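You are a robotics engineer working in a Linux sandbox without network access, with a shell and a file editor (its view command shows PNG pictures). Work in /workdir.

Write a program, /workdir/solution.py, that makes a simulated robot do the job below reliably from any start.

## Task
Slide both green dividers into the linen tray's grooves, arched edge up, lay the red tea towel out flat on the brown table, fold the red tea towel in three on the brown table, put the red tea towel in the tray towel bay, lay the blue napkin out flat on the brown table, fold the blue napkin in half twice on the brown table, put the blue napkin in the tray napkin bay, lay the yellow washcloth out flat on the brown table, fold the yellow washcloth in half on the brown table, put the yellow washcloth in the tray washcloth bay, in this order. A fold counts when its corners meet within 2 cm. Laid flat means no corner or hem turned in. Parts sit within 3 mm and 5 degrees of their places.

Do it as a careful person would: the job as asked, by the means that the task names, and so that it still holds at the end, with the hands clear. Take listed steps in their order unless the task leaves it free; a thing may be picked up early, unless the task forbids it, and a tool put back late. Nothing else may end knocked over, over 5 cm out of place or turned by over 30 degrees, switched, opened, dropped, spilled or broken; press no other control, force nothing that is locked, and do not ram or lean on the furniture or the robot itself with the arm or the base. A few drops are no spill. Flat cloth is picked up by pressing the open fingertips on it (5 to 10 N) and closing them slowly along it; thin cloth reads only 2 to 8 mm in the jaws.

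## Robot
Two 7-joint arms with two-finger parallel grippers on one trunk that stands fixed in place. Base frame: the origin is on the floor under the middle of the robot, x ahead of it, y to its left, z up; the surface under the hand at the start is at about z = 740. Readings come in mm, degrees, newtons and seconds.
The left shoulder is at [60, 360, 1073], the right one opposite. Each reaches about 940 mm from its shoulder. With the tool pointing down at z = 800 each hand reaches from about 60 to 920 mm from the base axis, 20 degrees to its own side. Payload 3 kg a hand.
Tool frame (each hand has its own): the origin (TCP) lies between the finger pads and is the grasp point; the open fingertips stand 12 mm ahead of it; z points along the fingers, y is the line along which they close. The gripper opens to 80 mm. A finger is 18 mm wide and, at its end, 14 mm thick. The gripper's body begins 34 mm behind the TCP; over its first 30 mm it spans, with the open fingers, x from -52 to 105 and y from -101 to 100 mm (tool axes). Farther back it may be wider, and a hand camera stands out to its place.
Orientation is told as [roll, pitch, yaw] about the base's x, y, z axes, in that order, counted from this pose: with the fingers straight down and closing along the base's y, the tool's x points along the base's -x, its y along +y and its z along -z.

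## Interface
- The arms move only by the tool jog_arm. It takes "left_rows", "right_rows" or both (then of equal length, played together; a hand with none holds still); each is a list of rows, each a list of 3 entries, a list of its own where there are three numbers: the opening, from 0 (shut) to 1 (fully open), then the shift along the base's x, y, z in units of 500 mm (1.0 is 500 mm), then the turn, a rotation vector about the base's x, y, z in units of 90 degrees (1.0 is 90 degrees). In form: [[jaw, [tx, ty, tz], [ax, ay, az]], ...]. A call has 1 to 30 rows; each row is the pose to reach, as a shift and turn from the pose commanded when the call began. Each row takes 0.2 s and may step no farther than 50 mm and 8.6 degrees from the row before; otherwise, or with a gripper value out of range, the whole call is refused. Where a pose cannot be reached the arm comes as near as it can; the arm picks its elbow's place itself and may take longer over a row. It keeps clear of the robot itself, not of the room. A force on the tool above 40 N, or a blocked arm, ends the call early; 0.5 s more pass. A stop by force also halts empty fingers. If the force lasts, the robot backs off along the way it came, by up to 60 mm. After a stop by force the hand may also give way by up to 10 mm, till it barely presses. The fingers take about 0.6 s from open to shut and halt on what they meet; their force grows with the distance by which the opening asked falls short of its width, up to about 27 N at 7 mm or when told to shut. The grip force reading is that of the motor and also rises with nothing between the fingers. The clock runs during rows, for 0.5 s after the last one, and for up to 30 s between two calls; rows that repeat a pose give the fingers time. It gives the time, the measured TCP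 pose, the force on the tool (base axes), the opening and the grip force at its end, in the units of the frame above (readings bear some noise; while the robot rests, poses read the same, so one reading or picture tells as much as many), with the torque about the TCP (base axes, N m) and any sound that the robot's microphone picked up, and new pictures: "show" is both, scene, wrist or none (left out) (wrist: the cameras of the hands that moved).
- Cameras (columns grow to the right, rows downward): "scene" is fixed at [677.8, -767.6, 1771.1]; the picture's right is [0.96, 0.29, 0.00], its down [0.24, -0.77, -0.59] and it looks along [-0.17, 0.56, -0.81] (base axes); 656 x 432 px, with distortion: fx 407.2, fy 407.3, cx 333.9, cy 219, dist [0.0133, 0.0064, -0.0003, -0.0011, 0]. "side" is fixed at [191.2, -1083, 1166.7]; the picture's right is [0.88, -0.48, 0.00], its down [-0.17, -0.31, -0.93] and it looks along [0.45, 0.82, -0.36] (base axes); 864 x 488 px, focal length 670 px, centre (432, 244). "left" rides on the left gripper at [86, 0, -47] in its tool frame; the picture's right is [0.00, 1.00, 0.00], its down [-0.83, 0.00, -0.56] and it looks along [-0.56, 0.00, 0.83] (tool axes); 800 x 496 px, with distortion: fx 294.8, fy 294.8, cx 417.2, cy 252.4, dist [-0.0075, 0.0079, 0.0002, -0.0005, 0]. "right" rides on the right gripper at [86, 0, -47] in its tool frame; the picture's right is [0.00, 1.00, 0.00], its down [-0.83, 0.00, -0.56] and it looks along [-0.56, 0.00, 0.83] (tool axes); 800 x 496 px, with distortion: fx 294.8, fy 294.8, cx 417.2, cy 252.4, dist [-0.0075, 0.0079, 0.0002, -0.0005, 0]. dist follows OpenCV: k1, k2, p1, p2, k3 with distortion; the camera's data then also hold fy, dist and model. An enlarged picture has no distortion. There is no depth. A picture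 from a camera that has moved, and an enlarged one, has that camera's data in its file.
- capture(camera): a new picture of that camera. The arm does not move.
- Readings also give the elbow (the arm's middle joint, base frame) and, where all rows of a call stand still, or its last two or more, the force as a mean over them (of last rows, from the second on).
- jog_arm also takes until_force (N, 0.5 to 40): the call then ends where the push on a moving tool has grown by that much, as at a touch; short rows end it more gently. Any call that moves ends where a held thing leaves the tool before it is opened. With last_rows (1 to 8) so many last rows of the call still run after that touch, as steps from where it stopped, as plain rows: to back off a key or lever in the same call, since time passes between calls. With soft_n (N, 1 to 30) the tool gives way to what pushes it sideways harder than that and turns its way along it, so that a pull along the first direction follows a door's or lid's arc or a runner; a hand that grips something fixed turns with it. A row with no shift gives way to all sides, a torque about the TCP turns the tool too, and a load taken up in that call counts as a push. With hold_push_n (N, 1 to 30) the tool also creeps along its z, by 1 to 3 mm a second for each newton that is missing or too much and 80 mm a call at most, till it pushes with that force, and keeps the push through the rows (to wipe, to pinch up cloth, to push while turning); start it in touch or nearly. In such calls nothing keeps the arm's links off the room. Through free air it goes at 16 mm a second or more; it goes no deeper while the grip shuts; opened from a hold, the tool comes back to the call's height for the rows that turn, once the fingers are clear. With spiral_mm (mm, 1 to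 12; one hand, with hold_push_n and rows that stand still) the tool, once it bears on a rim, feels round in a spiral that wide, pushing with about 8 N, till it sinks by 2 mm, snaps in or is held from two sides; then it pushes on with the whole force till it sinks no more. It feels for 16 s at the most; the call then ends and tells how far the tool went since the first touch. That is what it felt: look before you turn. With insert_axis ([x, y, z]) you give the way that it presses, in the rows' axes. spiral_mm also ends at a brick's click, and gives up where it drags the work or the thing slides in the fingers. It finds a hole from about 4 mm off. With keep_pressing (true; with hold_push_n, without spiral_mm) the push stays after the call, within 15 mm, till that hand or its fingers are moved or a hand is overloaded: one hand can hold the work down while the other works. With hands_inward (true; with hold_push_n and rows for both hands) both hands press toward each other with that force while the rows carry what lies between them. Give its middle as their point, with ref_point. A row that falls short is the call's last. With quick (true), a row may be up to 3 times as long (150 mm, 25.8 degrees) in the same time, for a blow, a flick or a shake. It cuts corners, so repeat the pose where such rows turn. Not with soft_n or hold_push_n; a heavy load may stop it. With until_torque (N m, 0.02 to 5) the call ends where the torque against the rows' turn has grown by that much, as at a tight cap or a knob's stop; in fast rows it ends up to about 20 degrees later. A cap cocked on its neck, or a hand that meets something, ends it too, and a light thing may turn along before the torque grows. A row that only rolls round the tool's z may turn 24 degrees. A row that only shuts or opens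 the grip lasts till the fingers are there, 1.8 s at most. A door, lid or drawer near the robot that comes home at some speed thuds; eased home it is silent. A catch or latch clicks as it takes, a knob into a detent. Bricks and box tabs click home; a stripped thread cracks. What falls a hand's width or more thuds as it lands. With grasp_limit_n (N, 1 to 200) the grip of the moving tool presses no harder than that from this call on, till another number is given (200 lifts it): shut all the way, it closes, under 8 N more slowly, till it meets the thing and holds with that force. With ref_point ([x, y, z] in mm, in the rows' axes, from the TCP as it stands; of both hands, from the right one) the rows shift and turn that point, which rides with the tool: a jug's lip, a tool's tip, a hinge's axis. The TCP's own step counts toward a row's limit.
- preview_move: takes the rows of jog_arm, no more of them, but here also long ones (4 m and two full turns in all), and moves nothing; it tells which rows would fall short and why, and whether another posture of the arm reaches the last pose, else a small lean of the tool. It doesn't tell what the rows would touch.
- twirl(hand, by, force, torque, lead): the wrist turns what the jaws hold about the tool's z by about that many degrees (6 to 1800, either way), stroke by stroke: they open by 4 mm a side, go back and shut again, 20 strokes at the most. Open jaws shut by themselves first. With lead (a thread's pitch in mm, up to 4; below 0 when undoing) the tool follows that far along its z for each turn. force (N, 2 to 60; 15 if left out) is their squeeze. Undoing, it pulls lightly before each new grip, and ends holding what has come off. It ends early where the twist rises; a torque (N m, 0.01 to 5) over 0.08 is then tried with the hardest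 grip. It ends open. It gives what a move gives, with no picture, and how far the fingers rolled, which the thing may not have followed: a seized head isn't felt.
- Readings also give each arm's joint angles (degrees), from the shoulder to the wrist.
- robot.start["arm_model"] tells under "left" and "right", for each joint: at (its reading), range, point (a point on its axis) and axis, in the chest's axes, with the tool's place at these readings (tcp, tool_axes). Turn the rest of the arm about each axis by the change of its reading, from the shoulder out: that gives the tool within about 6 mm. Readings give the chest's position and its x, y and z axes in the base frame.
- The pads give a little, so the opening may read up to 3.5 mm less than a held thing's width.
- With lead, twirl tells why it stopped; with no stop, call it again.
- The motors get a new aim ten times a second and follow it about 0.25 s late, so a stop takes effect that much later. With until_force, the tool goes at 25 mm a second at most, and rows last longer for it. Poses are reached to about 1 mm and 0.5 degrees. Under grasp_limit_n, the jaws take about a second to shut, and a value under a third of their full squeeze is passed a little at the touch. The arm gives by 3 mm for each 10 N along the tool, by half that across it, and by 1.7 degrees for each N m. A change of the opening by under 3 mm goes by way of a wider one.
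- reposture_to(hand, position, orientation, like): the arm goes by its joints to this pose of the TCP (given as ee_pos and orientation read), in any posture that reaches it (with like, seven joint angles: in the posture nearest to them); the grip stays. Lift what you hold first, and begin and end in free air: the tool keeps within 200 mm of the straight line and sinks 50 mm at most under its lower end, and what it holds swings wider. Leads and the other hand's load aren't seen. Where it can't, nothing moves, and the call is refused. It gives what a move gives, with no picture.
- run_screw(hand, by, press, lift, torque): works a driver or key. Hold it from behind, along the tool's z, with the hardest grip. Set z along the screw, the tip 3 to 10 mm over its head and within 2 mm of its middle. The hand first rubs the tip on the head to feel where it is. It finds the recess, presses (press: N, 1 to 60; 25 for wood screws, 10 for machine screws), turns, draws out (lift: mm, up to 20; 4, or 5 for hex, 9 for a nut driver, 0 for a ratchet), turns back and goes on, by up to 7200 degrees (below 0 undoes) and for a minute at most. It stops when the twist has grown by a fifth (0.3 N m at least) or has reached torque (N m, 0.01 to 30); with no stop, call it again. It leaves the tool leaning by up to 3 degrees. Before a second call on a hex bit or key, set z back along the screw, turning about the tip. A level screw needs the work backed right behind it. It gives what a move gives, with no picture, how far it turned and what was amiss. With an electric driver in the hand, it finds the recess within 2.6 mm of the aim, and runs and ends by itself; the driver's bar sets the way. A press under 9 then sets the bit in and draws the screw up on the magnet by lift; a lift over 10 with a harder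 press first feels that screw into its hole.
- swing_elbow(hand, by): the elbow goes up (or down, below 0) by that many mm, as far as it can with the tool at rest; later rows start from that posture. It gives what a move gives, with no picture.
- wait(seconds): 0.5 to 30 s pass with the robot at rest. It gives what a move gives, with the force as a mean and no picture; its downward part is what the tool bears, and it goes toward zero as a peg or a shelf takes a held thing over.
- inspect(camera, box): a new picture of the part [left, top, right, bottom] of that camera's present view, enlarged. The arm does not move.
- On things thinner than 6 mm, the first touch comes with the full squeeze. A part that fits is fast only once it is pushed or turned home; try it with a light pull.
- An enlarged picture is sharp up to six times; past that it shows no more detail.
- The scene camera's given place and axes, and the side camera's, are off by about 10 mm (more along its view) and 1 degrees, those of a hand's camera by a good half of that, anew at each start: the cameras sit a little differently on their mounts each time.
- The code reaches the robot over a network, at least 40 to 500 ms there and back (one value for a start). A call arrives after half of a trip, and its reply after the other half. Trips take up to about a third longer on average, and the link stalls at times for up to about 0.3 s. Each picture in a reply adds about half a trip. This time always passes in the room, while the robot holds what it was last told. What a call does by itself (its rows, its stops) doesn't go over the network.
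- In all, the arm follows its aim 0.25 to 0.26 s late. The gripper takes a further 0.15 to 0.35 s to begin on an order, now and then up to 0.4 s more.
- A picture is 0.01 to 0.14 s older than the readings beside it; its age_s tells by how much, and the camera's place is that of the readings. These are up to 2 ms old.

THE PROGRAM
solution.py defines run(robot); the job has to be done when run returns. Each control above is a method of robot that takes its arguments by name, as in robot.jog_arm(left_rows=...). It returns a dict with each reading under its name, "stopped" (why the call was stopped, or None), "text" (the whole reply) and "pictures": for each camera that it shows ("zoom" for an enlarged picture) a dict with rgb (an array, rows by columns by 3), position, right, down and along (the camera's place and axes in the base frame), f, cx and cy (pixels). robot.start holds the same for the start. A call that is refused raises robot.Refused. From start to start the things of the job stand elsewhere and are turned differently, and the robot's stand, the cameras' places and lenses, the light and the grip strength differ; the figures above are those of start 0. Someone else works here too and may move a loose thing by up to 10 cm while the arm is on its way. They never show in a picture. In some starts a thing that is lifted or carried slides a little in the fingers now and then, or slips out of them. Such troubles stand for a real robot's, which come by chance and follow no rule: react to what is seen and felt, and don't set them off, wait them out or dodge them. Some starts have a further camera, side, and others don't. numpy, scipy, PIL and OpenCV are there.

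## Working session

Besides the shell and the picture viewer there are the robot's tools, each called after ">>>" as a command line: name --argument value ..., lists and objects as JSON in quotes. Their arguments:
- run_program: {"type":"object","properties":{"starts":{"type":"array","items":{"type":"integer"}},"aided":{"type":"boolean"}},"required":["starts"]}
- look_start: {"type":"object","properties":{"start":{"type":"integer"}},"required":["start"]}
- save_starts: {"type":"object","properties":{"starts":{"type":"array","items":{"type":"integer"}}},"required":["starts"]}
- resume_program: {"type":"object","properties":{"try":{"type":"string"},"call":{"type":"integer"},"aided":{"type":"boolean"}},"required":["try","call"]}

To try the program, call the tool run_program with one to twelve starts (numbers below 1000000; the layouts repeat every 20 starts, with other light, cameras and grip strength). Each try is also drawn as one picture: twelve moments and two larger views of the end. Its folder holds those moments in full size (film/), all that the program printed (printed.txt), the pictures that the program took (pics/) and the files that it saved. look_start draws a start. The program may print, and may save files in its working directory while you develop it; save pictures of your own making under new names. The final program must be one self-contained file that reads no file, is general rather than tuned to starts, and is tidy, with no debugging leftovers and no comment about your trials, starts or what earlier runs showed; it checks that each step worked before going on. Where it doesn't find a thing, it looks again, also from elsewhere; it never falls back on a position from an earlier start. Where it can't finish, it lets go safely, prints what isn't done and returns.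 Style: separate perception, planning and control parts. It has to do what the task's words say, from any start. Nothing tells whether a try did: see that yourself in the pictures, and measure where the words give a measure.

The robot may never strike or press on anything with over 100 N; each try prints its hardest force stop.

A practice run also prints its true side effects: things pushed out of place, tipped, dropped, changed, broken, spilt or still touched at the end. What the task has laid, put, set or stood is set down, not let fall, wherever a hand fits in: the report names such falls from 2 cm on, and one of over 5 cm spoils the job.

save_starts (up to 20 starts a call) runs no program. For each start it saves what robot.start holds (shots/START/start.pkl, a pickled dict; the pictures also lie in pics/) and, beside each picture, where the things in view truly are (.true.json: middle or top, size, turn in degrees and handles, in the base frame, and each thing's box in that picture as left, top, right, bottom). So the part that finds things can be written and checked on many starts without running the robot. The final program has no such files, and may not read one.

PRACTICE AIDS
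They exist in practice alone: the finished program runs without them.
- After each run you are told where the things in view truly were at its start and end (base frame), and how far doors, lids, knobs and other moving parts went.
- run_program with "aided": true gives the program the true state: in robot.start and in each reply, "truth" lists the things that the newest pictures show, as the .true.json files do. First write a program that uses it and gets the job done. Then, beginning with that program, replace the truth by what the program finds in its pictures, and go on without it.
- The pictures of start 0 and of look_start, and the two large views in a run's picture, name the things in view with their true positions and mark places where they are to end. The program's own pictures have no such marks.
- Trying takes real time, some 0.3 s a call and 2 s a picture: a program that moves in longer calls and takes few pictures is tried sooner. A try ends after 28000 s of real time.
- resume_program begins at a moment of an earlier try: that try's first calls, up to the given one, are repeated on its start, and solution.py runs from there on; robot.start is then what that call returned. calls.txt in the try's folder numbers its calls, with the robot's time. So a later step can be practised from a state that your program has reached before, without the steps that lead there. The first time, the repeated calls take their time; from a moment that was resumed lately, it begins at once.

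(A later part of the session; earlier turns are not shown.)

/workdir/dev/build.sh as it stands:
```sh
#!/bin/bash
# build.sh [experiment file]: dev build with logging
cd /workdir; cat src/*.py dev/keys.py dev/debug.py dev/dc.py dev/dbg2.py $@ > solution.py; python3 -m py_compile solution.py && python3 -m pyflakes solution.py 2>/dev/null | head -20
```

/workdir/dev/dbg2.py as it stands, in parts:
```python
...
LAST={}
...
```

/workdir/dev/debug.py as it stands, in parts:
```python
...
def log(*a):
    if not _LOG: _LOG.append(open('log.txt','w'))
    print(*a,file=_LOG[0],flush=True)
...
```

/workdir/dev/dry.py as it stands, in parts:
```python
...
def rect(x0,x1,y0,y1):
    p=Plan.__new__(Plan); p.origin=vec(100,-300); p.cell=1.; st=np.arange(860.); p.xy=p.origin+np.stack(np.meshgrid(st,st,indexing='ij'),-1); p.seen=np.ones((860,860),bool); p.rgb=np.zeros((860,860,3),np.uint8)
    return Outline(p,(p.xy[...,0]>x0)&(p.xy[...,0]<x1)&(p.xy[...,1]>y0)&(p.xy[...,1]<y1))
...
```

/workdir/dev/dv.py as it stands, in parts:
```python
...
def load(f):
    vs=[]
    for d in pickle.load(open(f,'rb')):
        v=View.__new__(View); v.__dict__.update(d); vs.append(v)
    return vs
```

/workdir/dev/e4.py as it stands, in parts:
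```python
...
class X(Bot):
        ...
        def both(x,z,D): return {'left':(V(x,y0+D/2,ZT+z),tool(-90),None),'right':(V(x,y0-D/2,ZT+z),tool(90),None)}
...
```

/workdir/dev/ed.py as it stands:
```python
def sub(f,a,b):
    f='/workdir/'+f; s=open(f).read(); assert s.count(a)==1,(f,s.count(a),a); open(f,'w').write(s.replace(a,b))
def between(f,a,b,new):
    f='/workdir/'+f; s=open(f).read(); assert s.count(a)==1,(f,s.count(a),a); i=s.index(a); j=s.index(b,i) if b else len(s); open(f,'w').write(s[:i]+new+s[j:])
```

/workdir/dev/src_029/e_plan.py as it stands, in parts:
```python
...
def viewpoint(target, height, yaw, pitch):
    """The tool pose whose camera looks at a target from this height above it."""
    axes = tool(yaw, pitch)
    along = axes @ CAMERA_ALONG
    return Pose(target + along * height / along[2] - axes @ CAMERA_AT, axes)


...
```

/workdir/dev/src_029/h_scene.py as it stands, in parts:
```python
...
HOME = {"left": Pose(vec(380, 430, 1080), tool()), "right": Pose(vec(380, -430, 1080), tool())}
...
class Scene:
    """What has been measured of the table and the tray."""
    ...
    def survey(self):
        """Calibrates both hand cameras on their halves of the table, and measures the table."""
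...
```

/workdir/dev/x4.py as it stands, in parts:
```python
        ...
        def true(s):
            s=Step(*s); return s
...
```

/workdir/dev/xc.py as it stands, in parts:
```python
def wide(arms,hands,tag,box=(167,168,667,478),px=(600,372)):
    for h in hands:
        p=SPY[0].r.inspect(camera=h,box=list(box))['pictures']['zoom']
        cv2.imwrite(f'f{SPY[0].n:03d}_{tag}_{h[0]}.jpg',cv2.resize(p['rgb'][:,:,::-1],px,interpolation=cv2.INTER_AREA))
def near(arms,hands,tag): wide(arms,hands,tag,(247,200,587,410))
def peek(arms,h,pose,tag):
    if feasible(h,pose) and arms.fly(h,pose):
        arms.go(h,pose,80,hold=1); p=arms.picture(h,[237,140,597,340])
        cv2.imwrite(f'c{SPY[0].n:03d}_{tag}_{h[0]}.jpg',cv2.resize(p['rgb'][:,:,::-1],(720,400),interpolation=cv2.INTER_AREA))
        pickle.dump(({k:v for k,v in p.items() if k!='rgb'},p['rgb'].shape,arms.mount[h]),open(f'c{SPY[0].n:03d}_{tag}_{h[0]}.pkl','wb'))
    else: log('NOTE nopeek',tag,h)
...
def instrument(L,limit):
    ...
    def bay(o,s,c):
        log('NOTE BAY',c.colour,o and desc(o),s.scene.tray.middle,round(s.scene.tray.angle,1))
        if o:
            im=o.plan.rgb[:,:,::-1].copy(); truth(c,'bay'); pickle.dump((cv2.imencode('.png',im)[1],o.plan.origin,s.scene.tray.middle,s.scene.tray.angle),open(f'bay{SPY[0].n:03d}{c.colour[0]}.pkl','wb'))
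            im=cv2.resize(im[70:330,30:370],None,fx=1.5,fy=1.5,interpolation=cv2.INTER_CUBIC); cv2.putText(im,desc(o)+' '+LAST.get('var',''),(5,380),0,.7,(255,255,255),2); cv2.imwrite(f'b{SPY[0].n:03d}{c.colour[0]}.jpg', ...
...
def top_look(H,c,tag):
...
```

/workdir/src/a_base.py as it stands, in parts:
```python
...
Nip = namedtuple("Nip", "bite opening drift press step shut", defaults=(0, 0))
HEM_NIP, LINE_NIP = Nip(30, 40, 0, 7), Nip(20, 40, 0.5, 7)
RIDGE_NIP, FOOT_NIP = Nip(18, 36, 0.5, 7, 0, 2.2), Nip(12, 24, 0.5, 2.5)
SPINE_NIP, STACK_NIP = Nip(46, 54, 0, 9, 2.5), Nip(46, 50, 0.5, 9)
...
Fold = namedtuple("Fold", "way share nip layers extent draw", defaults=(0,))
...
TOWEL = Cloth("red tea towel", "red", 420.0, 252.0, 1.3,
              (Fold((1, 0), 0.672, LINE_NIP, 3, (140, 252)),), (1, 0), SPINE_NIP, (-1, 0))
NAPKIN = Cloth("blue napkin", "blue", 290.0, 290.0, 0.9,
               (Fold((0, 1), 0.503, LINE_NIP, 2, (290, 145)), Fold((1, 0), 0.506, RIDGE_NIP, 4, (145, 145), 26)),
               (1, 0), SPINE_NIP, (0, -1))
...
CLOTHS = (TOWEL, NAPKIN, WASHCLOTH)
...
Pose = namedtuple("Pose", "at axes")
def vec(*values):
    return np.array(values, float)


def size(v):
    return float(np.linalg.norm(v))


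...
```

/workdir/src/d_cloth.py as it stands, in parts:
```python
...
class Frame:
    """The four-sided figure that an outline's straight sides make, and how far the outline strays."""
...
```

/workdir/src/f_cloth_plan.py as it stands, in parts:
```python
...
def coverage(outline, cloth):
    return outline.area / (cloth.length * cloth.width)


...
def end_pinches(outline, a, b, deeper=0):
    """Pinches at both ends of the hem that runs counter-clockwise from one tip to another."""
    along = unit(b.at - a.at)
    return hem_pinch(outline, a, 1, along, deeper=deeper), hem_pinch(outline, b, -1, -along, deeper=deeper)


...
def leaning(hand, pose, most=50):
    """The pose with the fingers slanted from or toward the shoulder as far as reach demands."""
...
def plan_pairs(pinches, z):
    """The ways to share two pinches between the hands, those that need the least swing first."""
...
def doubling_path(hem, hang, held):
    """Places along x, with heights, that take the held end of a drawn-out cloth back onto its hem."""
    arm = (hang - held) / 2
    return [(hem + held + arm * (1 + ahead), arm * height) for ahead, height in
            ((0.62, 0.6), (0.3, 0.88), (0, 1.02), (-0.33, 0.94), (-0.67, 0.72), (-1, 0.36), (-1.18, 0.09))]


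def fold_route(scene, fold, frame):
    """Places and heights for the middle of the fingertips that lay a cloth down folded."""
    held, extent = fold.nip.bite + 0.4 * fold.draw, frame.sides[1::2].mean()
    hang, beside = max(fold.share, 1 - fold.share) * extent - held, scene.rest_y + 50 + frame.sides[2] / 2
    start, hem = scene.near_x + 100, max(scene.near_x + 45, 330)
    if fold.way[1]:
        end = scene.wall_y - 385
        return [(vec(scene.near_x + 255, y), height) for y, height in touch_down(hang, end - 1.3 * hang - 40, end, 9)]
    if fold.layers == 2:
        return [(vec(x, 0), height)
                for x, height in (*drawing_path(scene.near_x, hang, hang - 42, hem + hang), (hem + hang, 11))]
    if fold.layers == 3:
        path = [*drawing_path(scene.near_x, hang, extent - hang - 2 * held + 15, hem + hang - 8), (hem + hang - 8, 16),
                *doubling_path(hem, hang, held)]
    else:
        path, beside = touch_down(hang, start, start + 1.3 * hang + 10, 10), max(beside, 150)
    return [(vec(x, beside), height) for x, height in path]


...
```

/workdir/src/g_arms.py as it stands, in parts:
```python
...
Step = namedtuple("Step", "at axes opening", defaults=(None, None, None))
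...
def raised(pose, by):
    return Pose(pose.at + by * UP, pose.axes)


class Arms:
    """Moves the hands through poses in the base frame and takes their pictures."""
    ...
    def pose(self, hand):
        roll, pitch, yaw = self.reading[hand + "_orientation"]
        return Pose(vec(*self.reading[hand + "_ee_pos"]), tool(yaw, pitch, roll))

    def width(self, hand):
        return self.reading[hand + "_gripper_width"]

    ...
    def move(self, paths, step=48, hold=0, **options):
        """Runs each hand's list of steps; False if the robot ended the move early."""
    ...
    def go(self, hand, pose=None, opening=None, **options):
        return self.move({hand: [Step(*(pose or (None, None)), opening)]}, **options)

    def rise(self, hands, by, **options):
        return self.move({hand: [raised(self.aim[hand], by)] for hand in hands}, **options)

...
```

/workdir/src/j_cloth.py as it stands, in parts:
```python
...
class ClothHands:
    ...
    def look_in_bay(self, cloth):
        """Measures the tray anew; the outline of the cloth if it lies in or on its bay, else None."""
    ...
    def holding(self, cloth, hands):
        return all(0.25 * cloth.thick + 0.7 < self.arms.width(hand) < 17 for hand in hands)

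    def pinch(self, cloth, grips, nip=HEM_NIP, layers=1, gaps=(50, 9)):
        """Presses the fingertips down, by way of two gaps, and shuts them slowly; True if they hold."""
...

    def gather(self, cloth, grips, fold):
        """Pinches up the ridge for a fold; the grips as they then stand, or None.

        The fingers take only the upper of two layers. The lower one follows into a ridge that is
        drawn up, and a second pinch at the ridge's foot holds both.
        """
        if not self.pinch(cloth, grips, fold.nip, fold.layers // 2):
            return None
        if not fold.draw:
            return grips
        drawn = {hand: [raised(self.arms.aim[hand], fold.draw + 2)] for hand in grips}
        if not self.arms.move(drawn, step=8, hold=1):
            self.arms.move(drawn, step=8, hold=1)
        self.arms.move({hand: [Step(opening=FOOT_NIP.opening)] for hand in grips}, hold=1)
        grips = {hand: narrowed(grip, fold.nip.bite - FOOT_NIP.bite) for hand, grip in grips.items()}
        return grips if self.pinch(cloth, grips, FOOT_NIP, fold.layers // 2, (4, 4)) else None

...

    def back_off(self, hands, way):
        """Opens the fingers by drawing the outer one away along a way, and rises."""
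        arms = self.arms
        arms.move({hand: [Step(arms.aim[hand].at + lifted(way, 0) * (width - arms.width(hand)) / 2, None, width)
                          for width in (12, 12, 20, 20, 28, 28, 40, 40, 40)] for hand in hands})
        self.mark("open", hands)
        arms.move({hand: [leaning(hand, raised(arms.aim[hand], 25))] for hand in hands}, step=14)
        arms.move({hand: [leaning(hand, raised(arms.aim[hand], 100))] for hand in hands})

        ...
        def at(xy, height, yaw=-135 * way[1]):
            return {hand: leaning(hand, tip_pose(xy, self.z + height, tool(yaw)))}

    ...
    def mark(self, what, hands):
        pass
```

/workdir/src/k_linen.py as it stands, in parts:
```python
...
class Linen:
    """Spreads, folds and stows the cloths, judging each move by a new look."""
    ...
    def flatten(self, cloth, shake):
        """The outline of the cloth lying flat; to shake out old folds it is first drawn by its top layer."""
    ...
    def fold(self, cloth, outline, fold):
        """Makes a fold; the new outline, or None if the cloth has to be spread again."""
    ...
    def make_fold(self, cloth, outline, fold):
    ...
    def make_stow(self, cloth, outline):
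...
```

```bash
cd /workdir; cat dev/debug.py dev/dc.py dev/dbg2.py dev/ev.py /tmp/d7.py; cat src/h_scene.py; ls runs | tail -15
```

```text
# ---- dev harness
import pickle, sys, traceback, os
np.set_printoptions(precision=1,suppress=True,linewidth=200)
_LOG=[]
def log(*a):
    if not _LOG: _LOG.append(open('log.txt','w'))
    print(*a,file=_LOG[0],flush=True)
class Spy:
    def __init__(s,r): s.r=r; s.start=r.start; s.Refused=r.Refused; s.n=0; s.T={}
    def __getattr__(s,name):
        def f(**kw):
            try: r=getattr(s.r,name)(**kw); s.n+=1
            except s.Refused as e: log('   REFUSED',name,str(e)[:200]); raise
            for t in r.get('truth') or []: s.T[t['name']]=t
            who=[]; fr=sys._getframe(1)
            while fr and len(who)<2:
                c=fr.f_code.co_name
                if c not in ('move','go','rise','view','picture','view_from','f','<listcomp>','<dictcomp>') and not c.startswith('_'): who.append(c)
                fr=fr.f_back
            if 'left_ee_pos' in r:
                hs=[h for h in HANDS if h+'_rows' in kw] or HANDS
                log(f"[{s.n}] {'<'.join(who)} t={r['t']:.1f}",*[k[:4] for k in kw if 'rows' not in k],('STOP '+r['stopped'][8:100]) if r['stopped'] else '',*[f"{h[0]}:{r[h+'_ee_pos']}{r[h+'_orientation']} F{np.array(r[h+'_contact_force'])} w{r[h+'_gripper_width']} g{r[h+'_finger_force']} J{[round(a) for a in r[h+'_joint angles']]} E{[round(a) for a in r[h+'_elbow']]}".replace(', ',',') for h in hs],*[(k+str(r[k]))[:150] for k in r if 'reach' in k or 'sound' in k or 'short' in k])
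            else: log(f"[{s.n}] {name} {'<'.join(who)}")
            return r
        return f
def which(robot):
    return min(KEYS,key=lambda k:size(vec(*KEYS[k])-robot.start['right_ee_pos'][:2]))
def wrap(owner,name,after):
    g=owner[name] if isinstance(owner,dict) else getattr(owner,name)
    def _w(*a,**k):
        r=g(*a,**k); after(r,*a,**k); return r
    if isinstance(owner,dict): owner[name]=_w
    else: setattr(owner,name,_w)
SPY=[]
def dump(name,x): pickle.dump(x,open(f'{name}{SPY[0].n:03d}.pkl','wb'))
def _fd(r,views,z):
    for p in r: log('    DIV',p.at,'yaw %.1f'%((heading(p.axes[:,1]))%180-90),'arch',p.axes[:,2]*57.3)
wrap(globals(),'find_dividers',_fd)
wrap(globals(),'fit_tray',lambda r,*a: log('    TRAY',r and (r.middle,round(r.angle,2))))
_run=run
def run(robot):
    s=Spy(robot); SPY.append(s)
    try: EXP(s,which(robot)) if 'EXP' in globals() else _run(s)
    except Exception: log(traceback.format_exc()); print(traceback.format_exc()[-300:])
def draw(o,name=None,marks=(),lines=(),text=''):
    im=o.plan.rgb[:,:,::-1].copy(); im[~o.plan.seen]//=3
    P=lambda xy: tuple(int(v) for v in np.round(o.plan.pixel(xy)))
    cv2.polylines(im,[np.round(o.plan.pixel(o.points)).astype(np.int32)],True,(0,255,0),1)
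    for c in o.tips:
        cv2.circle(im,P(c.at),3,(255,255,0),1)
        if c.trueness>0.05 or c.angle<80: cv2.putText(im,f"{c.angle:.0f}/{c.trueness:.1f}",tuple(np.array(P(c.at-c.inward*20))-[30,-5]),0,0.55,(255,255,255),1,cv2.LINE_AA)
    for p in marks: cv2.circle(im,P(p),7,(255,0,255),2)
    for a,b in lines: cv2.line(im,P(a),P(b),(255,0,255),3)
    q=np.array(P(o.centre))+300; im=np.pad(im,((300,300),(300,300),(0,0)))[q[1]-250:q[1]+250,q[0]-280:q[0]+280].copy()
    cv2.putText(im,text,(5,490),0,0.8,(0,0,0),4,cv2.LINE_AA); cv2.putText(im,text,(5,490),0,0.8,(255,255,255),2,cv2.LINE_AA)
    if name: cv2.imwrite(name,im)
    return im
def tile(ims,cols,w):
    ims=[cv2.resize(i,(w,w*ims[0].shape[0]//ims[0].shape[1]),interpolation=cv2.INTER_AREA) for i in ims]
    ims+=[ims[0]*0]*(-len(ims)%cols)
    return np.vstack([np.hstack(ims[k:k+cols]) for k in range(0,len(ims),cols)])
# ---- cloth dev hooks
def snap(arms,hands,tag):
    for h in hands:
        p=SPY[0].r.inspect(camera=h,box=[267,230,567,416])['pictures']['zoom']
        cv2.imwrite(f'f{SPY[0].n:03d}_{tag}_{h[0]}.jpg',cv2.resize(p['rgb'][:,:,::-1],(400,248),interpolation=cv2.INTER_AREA))
def far_snap(at,tag,half=230):
    "zoom of the fixed cameras round a place; refreshes the truth"
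    for cam in ('scene','side'):
        c=SPY[0].start['pictures'].get(cam)
        if not c: continue
        d=at-vec(*c['position']); z=d@c['along']; u=c['cx']+c['f']*(d@c['right'])/z; v=c['cy']+c['f']*(d@c['down'])/z; r=c['f']*half/z
        H,W=c['rgb'].shape[:2]; u=np.clip(u,r*1.2,W-r*1.2); v=np.clip(v,r,H-r)
        p=SPY[0].inspect(camera=cam,box=[int(u-r*1.2),int(v-r),int(u+r*1.2),int(v+r)])['pictures']['zoom']
        cv2.imwrite(f's{SPY[0].n:03d}_{tag}_{cam}.jpg',cv2.resize(p['rgb'][:,:,::-1],(480,400),interpolation=cv2.INTER_AREA))
LAST={}
def _looked(o,s,cloth):
    f=Frame(o); sides=[round(x) for x in f.sides]
    log('   LOOK',cloth.colour,'area %.3f'%(o.area/cloth.length/cloth.width),'sides',sides,'cut',f.cut.round(),'bulge',round(f.bulge),'at',o.centre)
    LAST.update(o=o,name=f'o{SPY[0].n:03d}{cloth.colour[0]}.jpg',text=' '.join(map(str,sides))+' c%d '%f.cut.max()+LAST.pop('tag',''))
    draw(o,LAST['name'],text=LAST['text'])
    if SAVE: pickle.dump((cv2.imencode('.png',o.plan.rgb)[1],o.plan.origin,np.packbits(o.plan.seen),cloth.colour,s.scene.near_x,s.scene.wall_y),open(f'p{SPY[0].n:03d}.pkl','wb'))
SAVE=True
wrap(ClothHands,'look',_looked)
_hold=ClothHands.holding
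def _holding(s,cloth,hands):
    LAST['w']=[s.arms.width(h) for h in hands]; LAST.get('athold',lambda *a:0)(hands); return _hold(s,cloth,hands)
ClothHands.holding=_holding
def _pinched(r,s,cloth,grips,*a,**k):
    who=sys._getframe(2).f_code.co_name; P=[g.pinch for g in grips.values()]
    log('   PINCH',who,bool(r),LAST.pop('w',None))
    if 'o' in LAST: draw(LAST['o'],LAST['name'],marks=[p.at for p in P],lines=[(p.at,p.at-30*p.inward) for p in P],text=LAST['text']+' '+who[:6]+('' if r else ' X'))
wrap(ClothHands,'pinch',_pinched)
def quick_scene(robot):
    arms=Arms(robot); scene=Scene(arms); scene.survey()
    arms.go("left", HOME["left"]); DividerFitter(arms, scene).fit_both()
    log('scene',scene.table_z,scene.near_x,scene.wall_y,scene.rest_y)
    return arms,scene
def truth(cloth,tag=''):
    t=SPY[0].T.get(cloth.name); log('   TRUTH',tag,cloth.colour,{k:v for k,v in (t or {}).items() if k not in('name','box')})
import sys,re
r=sys.argv[1]
for s in sys.argv[2:]:
    out=[];t=0; txt=open(f'/workdir/runs/{r}_start{s}/log.txt').read()
    for l in txt[txt.find('\nscene'):].split('\n'):
        l=l.strip()
        if l.startswith('LOOK'):
            m=re.match(r'LOOK (\w)\w+ area (\S+)',l); out.append(f'{m[1]}{float(m[2])*100:.0f}')
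        elif l.startswith('PINCH'):
            w=l.split(); out.append({'make_fold':'F','make_stow':'G','spread':'S','trail':'T','shift':'sh'}.get(w[1],w[1])+('X' if w[2]=='False' else '')+(''.join(w[3:]) if w[2]=='False' or 'make' in w[1] else ''))
        elif 'REFUSED' in l: out.append('ref')
        elif 'STOP' in l and 'changed by' not in l: out.append('!'+l.split()[0]+('force' if 'limit' in l else '' if 'left the' in l else 'block' if 'blocked' in l else '?'))
        elif l.startswith('NOTE') and not re.match(r'NOTE (mid|drape|lay_in|BAY \w+ None)',l): out.append('{'+(l[5:] if l[5:7]=='T ' else re.sub(r'\[.*','',l[5:])).replace('True','Y').replace('False','N').replace('yellow ','').replace('blue ','').replace('red ','')+'}')
        elif 'Unfinished:' in l or 'Error' in l: out.append('<'+l[-40:].replace('Unfinished: ','')+'>')
        m=re.search(r' t=([\d.]+)',l)
        if m: t=m[1]
    print(s+':',' '.join(out),'t='+t)
exec(open('/workdir/dev/dry.py').read())
O={k:(c,dict(c.__dict__)) for k,c in (('L',Linen),('H',ClothHands))}
for key in map(int,sys.argv[1:]):
    for c,d in O.values():
        for n,f in d.items():
            if callable(f): setattr(c,n,f)
    fk,L=fake(); bare_scene=quick_scene=lambda r:(L.arms,L.scene); state={}
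    fk.r.update(left_ft_torque=[0,0,0],right_ft_torque=[0,0,0])
    def lk(s,c):
        tag=LAST.get('tag') or ('B' if not state.get((c,'first')) else None); state[c,'first']=1
        if tag and len(tag)==2 and tag[0] in 'rb': tag={'r':'F3','b':'F4'}[tag[0]]
        if sys._getframe(1).f_code.co_name=='top_look': tag='F%d'%c.folds[-1].layers
        R={('red',None):(355,775,10,262),('red','F3'):(342,482,10,262),('blue',None):(352,642,10,300),('blue','F2'):(410,700,116,266),('blue','F4'):(460,605,128,274),('yellow',None):(352,612,10,270),('yellow','F2'):(342,476,-130,130)}
        o=rect(*R.get((c.colour,tag),(400,600,50,300))); _looked(o,s,c); return o
    def lb(s,c):
        s.clear_for(['right']); n=state[c]=state.get(c,0)+1
        if n in(1,): return None
        b=s.scene.tray.bay(CLOTHS.index(c)); e=vec(*c.folds[-1].extent)/2
        o=rect(500-e[0],500+e[0],-e[1],e[1]); p=o.plan; p.origin=p.origin+b-(500,0); p.xy=p.xy+b-(500,0); return Outline(p,o.mask)
    SAVE=False; ClothHands.look=lk; ClothHands.look_in_bay=lb; Linen.make_room=lambda s,c:None; LIMIT=5000; ClothHands.outline_in=lambda *a:None
    fk.start['pictures']['zoom']=fk.start['pictures']['left']
    EXP(SPY[0],key); print(key,round(fk.r['t']),len(fk.worst),*fk.worst[:14],sep='\n  ')

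# ======================================================================================
# Control: looking round
# ======================================================================================

HOME = {"left": Pose(vec(380, 430, 1080), tool()), "right": Pose(vec(380, -430, 1080), tool())}
SURVEY_AT = {"left": vec(540, 250, NOMINAL_TABLE), "right": vec(600, -400, NOMINAL_TABLE)}
SURVEY_VIEWS = ((330, -45, 30), (330, -35, 0), (330, 35, 0), (330, 45, 30), (450, 0, 25))


class Scene:
    """What has been measured of the table and the tray."""

    def __init__(self, arms):
        self.arms = arms
        self.table_z = self.near_x = self.wall_y = self.tray = self.rest_at = self.rest_y = None
        self.first_views = {}

    def survey(self):
        """Calibrates both hand cameras on their halves of the table, and measures the table."""
        pictures = {hand: [] for hand in HANDS}
        for shift in (0, -60):
            for height, yaw, pitch in SURVEY_VIEWS:
                self.arms.move({hand: [viewpoint(SURVEY_AT[hand] + (shift, 0, 0), height, sign * yaw, pitch)]
                                for hand, sign in zip(HANDS, (-1, 1))}, hold=2, show="wrist")
                for hand in HANDS:
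                    pictures[hand].append(self.arms.reading["pictures"].get(hand)
                                          or self.arms.picture(hand))
            results = {hand: calibrate(pictures[hand], SURVEY_AT[hand]) for hand in HANDS}
            if all(mount is not None for mount, _ in results.values()):
                break
        else:
            raise Unfinished("the hand cameras found too little to calibrate on")
        for hand in HANDS:
            self.arms.mount[hand] = results[hand][0]
            self.first_views[hand] = View(pictures[hand][-1], results[hand][0])
        view = self.first_views["left"]
        self.table_z = table_height(results["left"][1])
        self.near_x = table_edge(view, self.table_z, 0, (180, 420), (-100, 500))
        self.wall_y = table_edge(view, self.table_z, 1, (500, 780), (self.near_x + 20, self.near_x + 400))
        self.find_tray(self.first_views["right"])

    def find_tray(self, view=None):
        """Searches the right half of the table for the tray, from several places if need be."""
        rim_z = self.table_z + TRAY_RIM
        for shift in ((0, 0), (0, -120), (-100, 0), (0, 140)):
            if view is None:
                pose = overhead("right", SURVEY_AT["right"] + (*shift, 0), 450, 0, 25)
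                view = self.arms.view_from("right", pose)
            tray = fit_tray(view, rim_z, search_tray(view, rim_z))
            if tray and self.tray:
                self.tray = Tray(tray.middle, tray.angle + 180 * (tray.along @ self.tray.along < 0))
            elif tray:
                self.tray = orient_tray(view, self.table_z + TRAY_FLOOR, tray)
            if tray:
                return
            view = None
        raise Unfinished("the tray was not found")

    def view_tray(self, spot_of, height, zoom):
        """A view from above a spot of the tray, on which the tray's pose is measured anew."""
        rim_z = self.table_z + TRAY_RIM
        for _ in range(3):
            facing = 180 + (self.tray.angle + 90) % 180 - 90
            pose = overhead("right", lifted(spot_of(self.tray), rim_z), height, facing)
            view = self.arms.view_from("right", pose, zoom)
            tray = fit_tray(view, rim_z, self.tray)
            if tray:
                self.tray = tray
                return view
            self.find_tray()
        raise Unfinished("the tray could not be measured")

029_start6
029_start7
029_start9
030_start0
030_start1
030_start10
030_start11
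030_start15
030_start16
030_start17
030_start4
030_start5
030_start6
030_start7
030_start9
```

```bash
cd /workdir; cp -r src dev/src_030; cat > /tmp/e1.py <<'EOF'
from ed import *
sub('src/a_base.py','RIDGE_NIP, FOOT_NIP = Nip(18, 36, 0.5, 7, 0, 2.2), Nip(12, 24, 0.5, 2.5)','RIDGE_NIP, FOOT_NIP = Nip(20, 40, 0.5, 7, 0, 2.2), Nip(18, 36, 0.5, 5)')
sub('src/a_base.py','Fold((1, 0), 0.506, RIDGE_NIP, 4, (145, 145), 26)','Fold((1, 0), 0.503, RIDGE_NIP, 4, (145, 145), 20)')
between('src/j_cloth.py','    def gather(self','    def back_off(','''    def take_both_layers(self, cloth, hands, draw):
        """Gets the lower of two layers into a pinch as well; True if the hands then hold.

        The fingers take only the upper layer, but the lower one follows into a ridge that is drawn
        up. Opening them at its foot draws the upper layer back onto it, and then they shut on both.
        """
        arms, feet = self.arms, {hand: raised(self.arms.aim[hand], 3) for hand in hands}

        def jaws(*openings):
            return {hand: [Step(opening=opening) for opening in openings] for hand in hands}

        drawn = {hand: [raised(foot, draw)] for hand, foot in feet.items()}
        if not arms.move(drawn, step=8, hold=1):
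            arms.move(drawn, step=8, hold=1)
        self.mark("up", hands)
        arms.move({hand: [Step(opening=10), Step(), foot] for hand, foot in feet.items()}, step=8)
        self.mark("down", hands)
        arms.move(jaws(10, 10, 10, *np.linspace(10, FOOT_NIP.opening, 6), FOOT_NIP.opening),
                  hold_push_n=FOOT_NIP.press, insert_axis=[0, 0, -1])
        self.mark("wide", hands)
        arms.rise(hands, 4, hold=1)
        arms.move(jaws(24, 12, 0, 0))
        if self.holding(cloth, hands):
            return True
        self.let_go(hands)
        return False

    def gather(self, cloth, grips, fold):
        if not self.pinch(cloth, grips, fold.nip, fold.layers // 2):
            return None
        return grips if not fold.draw or self.take_both_layers(cloth, grips, fold.draw) else None

    def let_go(self, hands, stroke=(0, 0), opening=34):
        """Opens the fingers and rises; a stroke first brushes flat the hem that stood between them."""
        arms = self.arms
        arms.move({hand: [Step(opening=opening)] for hand in hands})
        beyond = {hand: leaning(hand, Pose(arms.aim[hand].at + (*stroke, 0), arms.aim[hand].axes)) for hand in hands}
        beyond = {hand: raised(pose, 20 * abs(pose.axes[2, 1])) for hand, pose in beyond.items()}
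        self.mark("open", hands)
        arms.move({hand: [pose, leaning(hand, raised(pose, 25))] for hand, pose in beyond.items()}, step=14)
        arms.move({hand: [leaning(hand, raised(pose, 125))] for hand, pose in beyond.items()})

''')
sub('src/f_cloth_plan.py','(-1, 0.36), (-1.18, 0.09))]','(-0.96, 0.36), (-1.13, 0.09))]')
sub('src/f_cloth_plan.py','''    start, hem = scene.near_x + 100, max(scene.near_x + 45, 330)
''','''    start, hem = scene.near_x + 100, max(scene.near_x + 45, 330) + 20 * (fold.layers == 3)
''')
EOF
PYTHONPATH=dev python3 /tmp/e1.py; for s in 9 16 15 1; do grep -n "NOTE\|LOOK" runs/030_start$s/log.txt | tail -8; done; for s in 9 16 15 1 19; do ls runs/029_start$s/log.txt && grep  "NOTE\|LOOK" runs/029_start$s/log.txt | tail -12; done; grep -n "doubling_path" -A6 dev/src_029/f_cloth_plan.py | head -8; cat dev/x14.py
```

```text
113:   LOOK red area 0.985 sides [256, 410, 256, 401] cut [4. 7. 5. 4.] bulge 10 at [576.9 219.2]
114:NOTE FLAT red 256 409 255 401 c7 b9 B415x259 t=267
122:NOTE drape hang [2.3, 2.2]
125:NOTE drape laid [2.3, 2.2]
133:   LOOK red area 0.348 sides [263, 146, 255, 136] cut [5. 2. 2. 0.] bulge 6 at [387.7 218.5]
134:NOTE far True 263 145 254 135 c4 b6 B145x266
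139:NOTE top F 262 144 254 136 c3 b7 B144x268
147:NOTE BAY red None [ 625.4 -479.9] -0.0
100:   LOOK red area 0.997 sides [254, 410, 256, 413] cut [5. 6. 6. 1.] bulge 6 at [592.8 200.3]
101:NOTE FLAT red 254 410 256 412 c6 b5 B414x259 t=254
109:NOTE drape hang [2.4, 2.6]
112:NOTE drape laid [2.4, 2.6]
120:   LOOK red area 0.359 sides [259, 148, 265, 139] cut [4. 3. 3. 0.] bulge 4 at [386.8 219.4]
121:NOTE far True 259 148 264 138 c3 b3 B148x266
126:NOTE top F 259 148 264 138 c3 b3 B148x266
134:NOTE BAY red None [ 624.4 -479.2] 0.2
25:   LOOK red area 0.200 sides [277, 172, 56, 170] cut [49.  0.  6. 16.] bulge 27 at [445.8 334.6]
38:   LOOK yellow area 0.406 sides [117, 162, 265, 182] cut [22. 21. 47.  2.] bulge 32 at [726.8 117.5]
50:   LOOK red area 0.421 sides [241, 291, 223, 160] cut [20. 19. 11. 18.] bulge 39 at [460.6 203.3]
67:   LOOK red area 0.641 sides [303, 448, 96, 373] cut [20. 20. 13. 58.] bulge 60 at [511.7 268.5]
84:   LOOK red area 0.863 sides [418, 215, 400, 227] cut [ 2.  7.  2. 14.] bulge 22 at [476.2 181.2]
105:   LOOK red area 0.857 sides [227, 411, 216, 407] cut [8. 2. 5. 0.] bulge 21 at [569.2 226.7]
118:   LOOK red area 0.306 sides [426, 122, 371, 57] cut [13.  5. 13.  0.] bulge 18 at [442.2 125.4]
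135:   LOOK red area 0.878 sides [417, 211, 397, 257] cut [ 5. 42.  4. 12.] bulge 45 at [516.7 189.5]
50:   LOOK red area 0.396 sides [363, 185, 324, 133] cut [72.  1. 31. 34.] bulge 53 at [415.2 167.6]
67:   LOOK red area 0.649 sides [442, 48, 382, 328] cut [15.  0. 38. 46.] bulge 38 at [521.  269.9]
82:   LOOK red area 0.362 sides [88, 238, 242, 305] cut [ 1. 35. 32. 32.] bulge 42 at [421.6 263.3]
95:   LOOK red area 0.456 sides [409, 92, 411, 155] cut [ 8.  6. 70.  4.] bulge 76 at [431.1 153.2]
112:   LOOK red area 0.484 sides [363, 133, 443, 130] cut [13. 15.  7. 14.] bulge 26 at [547.5 205.1]
123:   LOOK red area 0.470 sides [357, 132, 426, 125] cut [14. 13.  6. 14.] bulge 22 at [546.7 200.2]
140:   LOOK red area 0.507 sides [414, 128, 416, 147] cut [37.  3.  2. 16.] bulge 34 at [555.7 193.7]
155:   LOOK red area 0.446 sides [421, 93, 386, 166] cut [52.  2. 19. 33.] bulge 60 at [449.1  48.3]
runs/029_start9/log.txt
   LOOK blue area 1.010 sides [287, 289, 296, 288] cut [5. 2. 2. 3.] bulge 6 at [493.5 222.7]
NOTE FLAT blue 287 288 295 288 c5 b5 B298x297 t=259
   LOOK blue area 0.533 sides [147, 298, 150, 300] cut [4. 7. 2. 0.] bulge 7 at [555.3 190.9]
NOTE FOLD blue 2 True 147 297 150 300 c6 b6 B304x151 t=306
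NOTE drape hang [3.1, 3.1]
NOTE drape laid [3.1, 3.1]
   LOOK blue area 0.275 sides [148, 157, 153, 150] cut [13.  3.  4.  0.] bulge 13 at [521.2 170.1]
NOTE top F 150 158 151 151 c13 b12 B157x154
NOTE lay_in hang [3.8]
NOTE lay_in down [3.7]
NOTE back_off open [40.0]
NOTE BAY blue 128 145 129 134 c9 b13 B147x142 [ 625.3 -479.2] 0.0
runs/029_start16/log.txt
   LOOK blue area 0.503 sides [86, 443, 205, 339] cut [ 66. 112.   8.   0.] bulge 92 at [447.8  99.4]
   LOOK blue area 0.496 sides [225, 241, 110, 345] cut [16. 16. 11. 17.] bulge 80 at [461.8  90.5]
   LOOK blue area 0.528 sides [252, 83, 338, 242] cut [3. 7. 0. 2.] bulge 24 at [584.2 212.3]
   LOOK blue area 0.998 sides [295, 289, 287, 289] cut [ 2.  2. 12.  6.] bulge 9 at [504.2 241.6]
   LOOK blue area 0.994 sides [296, 282, 289, 286] cut [9. 0. 4. 5.] bulge 10 at [495.2 239. ]
NOTE FLAT blue 296 281 289 285 c8 b9 B293x297 t=292
   LOOK blue area 0.525 sides [149, 293, 147, 298] cut [6. 5. 1. 1.] bulge 7 at [555.1 186.7]
NOTE FOLD blue 2 True 149 293 146 298 c6 b6 B302x150 t=339
NOTE drape hang [2.9, 8.0]
NOTE drape laid [3.4, 8.4]
   LOOK blue area 0.278 sides [169, 153, 143, 153] cut [16.  4.  0. 14.] bulge 16 at [508.2 179.9]
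NOTE top F 171 154 144 156 c14 b14 B161x168
runs/029_start15/log.txt
   LOOK red area 0.201 sides [275, 166, 61, 172] cut [47.  0.  6. 17.] bulge 27 at [445.5 334.5]
   LOOK red area 0.204 sides [7, 214, 233, 216] cut [ 0. 12. 55.  0.] bulge 41 at [459.9 334. ]
   LOOK red area 0.217 sides [289, 25, 201, 270] cut [12.  0. 38. 58.] bulge 32 at [474.5 333.8]
   LOOK blue area 0.384 sides [224, 323, 369, 9] cut [ 12. 138.  25.  18.] bulge 102 at [679.5 347.9]
   LOOK yellow area 0.407 sides [117, 162, 266, 182] cut [22. 20. 49.  3.] bulge 33 at [726.8 117.1]
   LOOK blue area 0.436 sides [250, 338, 494, 20] cut [  0. 143.   0.   5.] bulge 52 at [409.  111.3]
   LOOK blue area 0.558 sides [305, 92, 301, 250] cut [20.  0.  0. 11.] bulge 27 at [546.7 216.8]
   LOOK blue area 0.295 sides [156, 264, 53, 274] cut [30.  9.  0. 26.] bulge 25 at [469.3 359.8]
   LOOK blue area 0.393 sides [109, 435, 121, 341] cut [72. 90. 13.  2.] bulge 83 at [442.6 128. ]
runs/029_start1/log.txt
   LOOK blue area 0.998 sides [286, 290, 292, 288] cut [1. 2. 7. 2.] bulge 7 at [489.5 259.9]
NOTE FLAT blue 285 289 291 287 c7 b6 B304x292 t=231
   LOOK blue area 0.526 sides [146, 297, 148, 297] cut [2. 1. 1. 0.] bulge 3 at [556.7 187.1]
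NOTE FOLD blue 2 True 146 297 147 296 c1 b2 B302x148 t=275
NOTE drape hang [3.3, 11.5]
NOTE drape laid [3.6, 11.5]
   LOOK blue area 0.298 sides [180, 163, 144, 155] cut [23.  4.  1. 14.] bulge 19 at [502.5 173. ]
NOTE top F 182 165 142 156 c23 b19 B163x182
NOTE lay_in hang [2.5]
NOTE lay_in down [2.5]
NOTE back_off open [40.3]
NOTE BAY blue 161 125 142 169 c19 b15 B160x161 [ 626.1 -480.1] -0.1
runs/029_start19/log.txt
   LOOK blue area 1.010 sides [289, 293, 293, 289] cut [6. 0. 9. 3.] bulge 8 at [488.4 241.5]
NOTE FLAT blue 288 293 292 289 c9 b8 B295x295 t=199
   LOOK blue area 0.538 sides [145, 302, 151, 303] cut [4. 9. 4. 0.] bulge 9 at [550.3 184.3]
NOTE FOLD blue 2 True 145 301 150 303 c8 b8 B308x156 t=245
NOTE drape hang [2.4, 2.7]
NOTE drape laid [2.4, 2.7]
   LOOK blue area 0.284 sides [170, 151, 142, 160] cut [17.  8.  3. 11.] bulge 19 at [517.9 177.7]
NOTE top F 171 148 139 162 c16 b18 B165x178
NOTE lay_in hang [2.6]
NOTE lay_in down [2.6]
NOTE back_off open [39.7]
NOTE BAY blue 121 132 156 171 c19 b18 B163x157 [ 625.4 -478.6] -0.1
282:def doubling_path(hem, hang, held):
283-    """Places along x, with heights, that take the held end of a drawn-out cloth back onto its hem."""
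284-    arm = (hang - held) / 2
285-    return [(hem + held + arm * (1 + ahead), arm * height) for ahead, height in
286-            ((0.62, 0.6), (0.3, 0.88), (0, 1.02), (-0.33, 0.94), (-0.67, 0.72), (-0.95, 0.35), (-1.11, 0.09))]
287-
288-
--

def is_folded(o,fold):
    f=Frame(o); return f.cut.max()<22 and abs(f.sides-fold.extent[::-1]*2).max()<25
OPT=dict(inset=5)
def line_pinches(outline, frame, fold):
    before, a, b, after = frame.corners
    first, last = a + fold.share * (before - a), b + fold.share * (after - b)
    along, offsets = unit(last - first), outline.points - first
    runs = offsets[abs(cross2(along, offsets)) < fold.nip.bite] @ along
    far = runs > size(last - first) / 2
    return [Pinch(first + run * along + fold.nip.bite * left_of(along), left_of(along))
            for run in (np.median(runs[~far]) + (OPT['inset'] if fold.layers==4 else 13.5), np.median(runs[far]) - (10.5 if fold.layers==4 else 13.5))]
def top_look(H,c,tag):
    arms=H.arms; H.look(c); spot=H.places[c]; H.clear_for(['right'])
    v=arms.view_from('right',overhead('right',lifted(spot,H.z),290,180),0.6)
    o=H.outline_in(v,c,spot)
    if not o or o.cut_off: o=H.look(c)
    H.places[c]=o.centre; LAST.update(o=o,name='last.jpg',text='')
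    i,j=np.round(o.plan.pixel(o.centre)).astype(int)[::-1]
    im=cv2.resize(o.plan.rgb[i-115:i+115,j-115:j+115,::-1],None,fx=2,fy=2,interpolation=cv2.INTER_CUBIC)
    cv2.putText(im,desc(o),(5,452),0,.65,(255,255,255),2); cv2.imwrite(f't{SPY[0].n:03d}_{tag}.jpg',im); log('NOTE top',tag,desc(o))
    close_look(arms,o,tag,['right']); return o

LIMIT=345
# first opening, slide, first press, lift, second opening, second press, inset, stow shut
A,B,C,D=(40,0,7,14,34,7,15),(44,0,7,26,26,2.5,15),(40,1.75,7,8,34,4,15),(56,0,5,12,26,2.5,22)
PLAN={0:A+(0,),5:A+(3.2,),17:A+(2.4,),6:B+(0,),7:B+(3.2,),9:B+(2.4,),10:C+(3.2,),11:C+(0,),19:C+(2.4,),15:D+(2.4,),16:D+(3.2,),1:D+(0,)}
_flat=is_flat
def is_flat(o,c,l): return _flat(o,c,l+3)
def EXP(robot,key):
    w1,slide,p1,lift,w2,p2,OPT['inset'],gentle=PLAN[key]; T,N,W=CLOTHS
    arms,scene=bare_scene(robot); L=Linen(arms,scene); instrument(L,LIMIT); H=L.hands; LAST['var']=str(gentle)
    o=L.fold(N,L.flatten(N,shake=False),N.folds[0]); LAST['two']=True; scene.rest_y=50
    n1,n2=Nip(w1/2,w1,.5,p1,0,2.2,slide),Nip(w2/2,w2,.5,p2); f=N.folds[1]._replace(share=.5,nip=n1)
    frame=Frame(o,f.way); grips=next(filter(H.hover,plan_pairs(line_pinches(o,frame,f),H.z)))
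    grips=H.pinch(N,grips,n1,2)
    arms.rise(HANDS,lift+2,step=8,hold=1); near(arms,['right'],'lifted')
    arms.move({h:[Step(opening=w2)] for h in HANDS},hold=1); near(arms,HANDS,'reopen')
    def moved(g):
        d=(w2-w1)/2*g.pinch.inward; return g._replace(pinch=Pinch(g.pinch.at+d,g.pinch.inward),pose=Pose(g.pose.at+lifted(d,0),g.pose.axes))
    grips=H.pinch(N,{h:moved(g) for h,g in grips.items()},n2,-4,0)
    lg=H.let_go; H.let_go=lambda g,s=(0,0),op=34: lg(g,unit(s)*(w1/2+w2/2+.6*lift+8),op)
    if grips: H.drape(N,grips,f._replace(nip=n2),fold_route(scene,f._replace(nip=n1._replace(bite=w1/2+8)),frame))
    LAST['two']=False; H.let_go=lg
    o=top_look(H,N,'F')
    if o.area>.31*290*290 or arms.reading['t']>400: return
    Cloth.nip=property(lambda c:SPINE_NIP._replace(shut=gentle))
    L.make_stow(N,o); H.look_in_bay(N)
def bare_scene(robot):
    arms=Arms(robot); scene=Scene(arms); scene.survey(); arms.go("left", HOME["left"]); scene.rest_y=40; scene.rest_at=vec(780,-140)
    log('scene',scene.table_z,scene.near_x,scene.wall_y,scene.rest_y); return arms,scene
```

```bash
cd /workdir; cat > dev/x16.py <<'EOF'

LIMIT=335
# first opening, draw, second opening, press
P,Q,R=(40,20,36,5),(40,26,46,6),(40,16,28,6)
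PLAN={0:P,5:Q,4:P,10:R,11:Q,6:P,17:R,7:'W',9:'T',16:'T',15:'T',19:'T'}
_flat=is_flat
def is_flat(o,c,l): return _flat(o,c,l+3)
def EXP(robot,key):
    global FOOT_NIP
    T,N,W=CLOTHS
    arms,scene=bare_scene(robot); L=Linen(arms,scene); instrument(L,LIMIT); H=L.hands
    m=H.mark
    def mark(what,hands):
        who=sys._getframe(1).f_code.co_name
        if who=='take_both_layers': near(arms,['right'],what); log('NOTE mid',what,[arms.width(h) for h in hands],[round(arms.pose(h).at[2],1) for h in hands])
        elif who in('lay_in','back_off') or who=='drape' and LAST.get('two'):
            wide(arms,list(hands),who[:3]+what); log('NOTE',who,what,[arms.width(h) for h in hands])
    H.mark=mark
    if PLAN[key] not in('T','W'):
        w1,draw,w2,p2=PLAN[key]; c=N; FOOT_NIP=Nip(w2/2,w2,.5,p2)
        o=L.fold(N,L.flatten(N,shake=False),N.folds[0]); LAST['two']=True
        L.make_fold(N,o,N.folds[1]._replace(nip=Nip(w1/2,w1,.5,7,0,2.2),draw=draw))
    else:
        c=T if PLAN[key]=='T' else W; scene.rest_y-=45; Linen.PATIENCE=LIMIT+40; o=L.flatten(c,shake=False); LAST['two']=True; L.make_fold(c,o,c.folds[0])
    LAST['two']=False
    o=top_look(H,c,'F')
    if coverage(o,c)>1.3/c.folds[-1].layers or arms.reading['t']>LIMIT+95: return
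    L.make_stow(c,o); H.look_in_bay(c); b=scene.tray.bay(CLOTHS.index(c))
    peek(arms,'right',viewpoint(vec(b[0]-25,b[1]+55,752),170,-65,-8) if c is N else viewpoint(vec(b[0],b[1]+115,752),190,-90,4),'bay')
def bare_scene(robot):
    arms=Arms(robot); scene=Scene(arms); scene.survey(); arms.go("left", HOME["left"]); d=scene.tray.middle-(625,-480); scene.rest_y=40+d[1]; scene.rest_at=vec(780,-140)+d
    log('scene',scene.table_z,scene.near_x,scene.wall_y,scene.rest_y); return arms,scene
EOF
dev/build.sh dev/xc.py dev/x16.py; cat dev/dry.py; cd /tmp; python3 d7.py 0 9 7; cat > /tmp/d8.py <<'EOF'
exec(open('/workdir/dev/dry.py').read())
for y0 in (-10,20,45,66,90):
    row=[]
    for x0 in (305,315,325,335,345,355,365):
        o=rect(x0,x0+142,y0,y0+258); frame=Frame(o,TOWEL.handle)
        opt=plan_pairs(end_pinches(o,*frame.tips[1:3],16),740)
        row.append('-' if not opt else '%d'%round(57.3*size(opt[0]['left'].pose.axes[:2,2])))
    print(y0,row)
EOF
python3 d8.py; python3 - <<'EOF'
import json,glob
for s in (9,16,15,19,7,1):
    f=glob.glob(f'/workdir/shots/{s}/pics/*scene.true.json') or glob.glob(f'/workdir/shots/{s}/*scene*.true.json')
    T=json.load(open(f[0])); T=T if isinstance(T,list) else T.get('things',T)
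    print(s,[{k:v for k,v in t.items() if k in('middle','turn','top')} for t in T if 'ivider' in t['name']])
EOF
```

```text
# dry run of the cloth moves against a perfect fake robot, on a saved outline
import sys,pickle,glob,numpy as np
src=open('/workdir/solution.py').read(); exec(src)
os.chdir('/tmp')
class Fake:
    Refused=Exception
    def __init__(s):
        s.start=pickle.load(open('/workdir/shots/0/start.pkl','rb')); s.r=dict(s.start); s.P={h:Pose(vec(*s.start[h+'_ee_pos']),tool()) for h in HANDS}; s.worst=[]
    def inspect(s,**kw): return {'pictures':{'zoom':s.start['pictures']['left']}}
    def capture(s,**kw): return s.inspect()
    def preview_move(s,**kw): return {'text':'ok'}
    def reposture_to(s,hand,position,orientation,like):
        r,p,y=orientation; s.P[hand]=Pose(vec(*position),tool(y,p,r)); s.r[hand+'_ee_pos']=position; s.r[hand+'_orientation']=orientation; s.r['t']+=2.5; s.r['stopped']=None
        return dict(s.r)
    def jog_arm(s,**kw):
        n=0
        for h in HANDS:
            rows=kw.get(h+'_rows')
            if not rows: continue
            b=s.P[h]; prev=b; n=len(rows); assert n<=30
            for j,t,a in rows:
                p=Pose(b.at+500*vec(*t),Rotation.from_rotvec(vec(*a)*90,degrees=True).as_matrix()@b.axes)
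                assert 0<=j<=1 and size(p.at-prev.at)<=50 and angle_of(p.axes@prev.axes.T)<=8.6,(j,size(p.at-prev.at),angle_of(p.axes@prev.axes.T)); prev=p
                if reach_margin(h,p)<3 or abs(twist(h,p))>158 or wrist_bend(h,p)<3: s.worst.append((sys._getframe(3).f_code.co_name,sys._getframe(4).f_code.co_name,h,p.at.round(),round(reach_margin(h,p)),round(twist(h,p)),round(wrist_bend(h,p))))
            s.P[h]=p; s.r[h+'_ee_pos']=p.at.tolist(); s.r[h+'_orientation']=Rotation.from_matrix(p.axes@np.diag([-1.,1,-1])).as_euler('xyz',degrees=True).tolist(); s.r[h+'_gripper_width']=max(80*j,3)
        s.r['t']+=0.2*n+0.8; s.r['stopped']=None
        return dict(s.r)

def rect(x0,x1,y0,y1):
    p=Plan.__new__(Plan); p.origin=vec(100,-300); p.cell=1.; st=np.arange(860.); p.xy=p.origin+np.stack(np.meshgrid(st,st,indexing='ij'),-1); p.seen=np.ones((860,860),bool); p.rgb=np.zeros((860,860,3),np.uint8)
    return Outline(p,(p.xy[...,0]>x0)&(p.xy[...,0]<x1)&(p.xy[...,1]>y0)&(p.xy[...,1]<y1))
C={c.colour:c for c in CLOTHS}
def loadp(f):
    png,origin,seen,colour,nx,wy=pickle.load(open(f,'rb'))
    p=Plan.__new__(Plan); p.origin=origin; p.cell=1.; st=np.arange(860.); p.xy=p.origin+np.stack(np.meshgrid(st,st,indexing='ij'),-1)
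    p.seen=np.unpackbits(seen)[:860*860].reshape(860,860)>0; p.rgb=cv2.imdecode(png,1)
    x,y=np.moveaxis(p.xy,-1,0); area=(x>nx+3)&(x<nx+690)&(y<wy-4)&(y>-310)
    return p,area,C[colour]
def loado(f):
    p,area,c=loadp(f); m=cloth_mask(p,c.colour,area); return (None if m is None else Outline(p,m)),c
def fake(ry=-30):
    fk=Fake(); sp=Spy(fk); SPY[:]=[sp]; arms=Arms(sp); sc=Scene(arms); sc.table_z,sc.near_x,sc.wall_y,sc.rest_y,sc.tray=740,300,628,ry,Tray((625,-480),0)
    sc.rest_at=vec(700,-142); sc.first_views['left']=View(fk.start['pictures']['left']); return fk,Linen(arms,sc)
0
  124
  0
9
  108
  0
7
  95
  0
-10 ['16', '8', '8', '8', '4', '4', '0']
20 ['16', '16', '16', '8', '8', '4', '4']
45 ['16', '16', '16', '16', '16', '8', '4']
66 ['-', '16', '16', '16', '16', '16', '8']
90 ['-', '-', '-', '16', '16', '16', '16']
9 [{}, {}]
16 [{}, {}]
15 [{}, {}]
19 [{}, {}]
7 [{}, {}]
1 [{}, {}]
```

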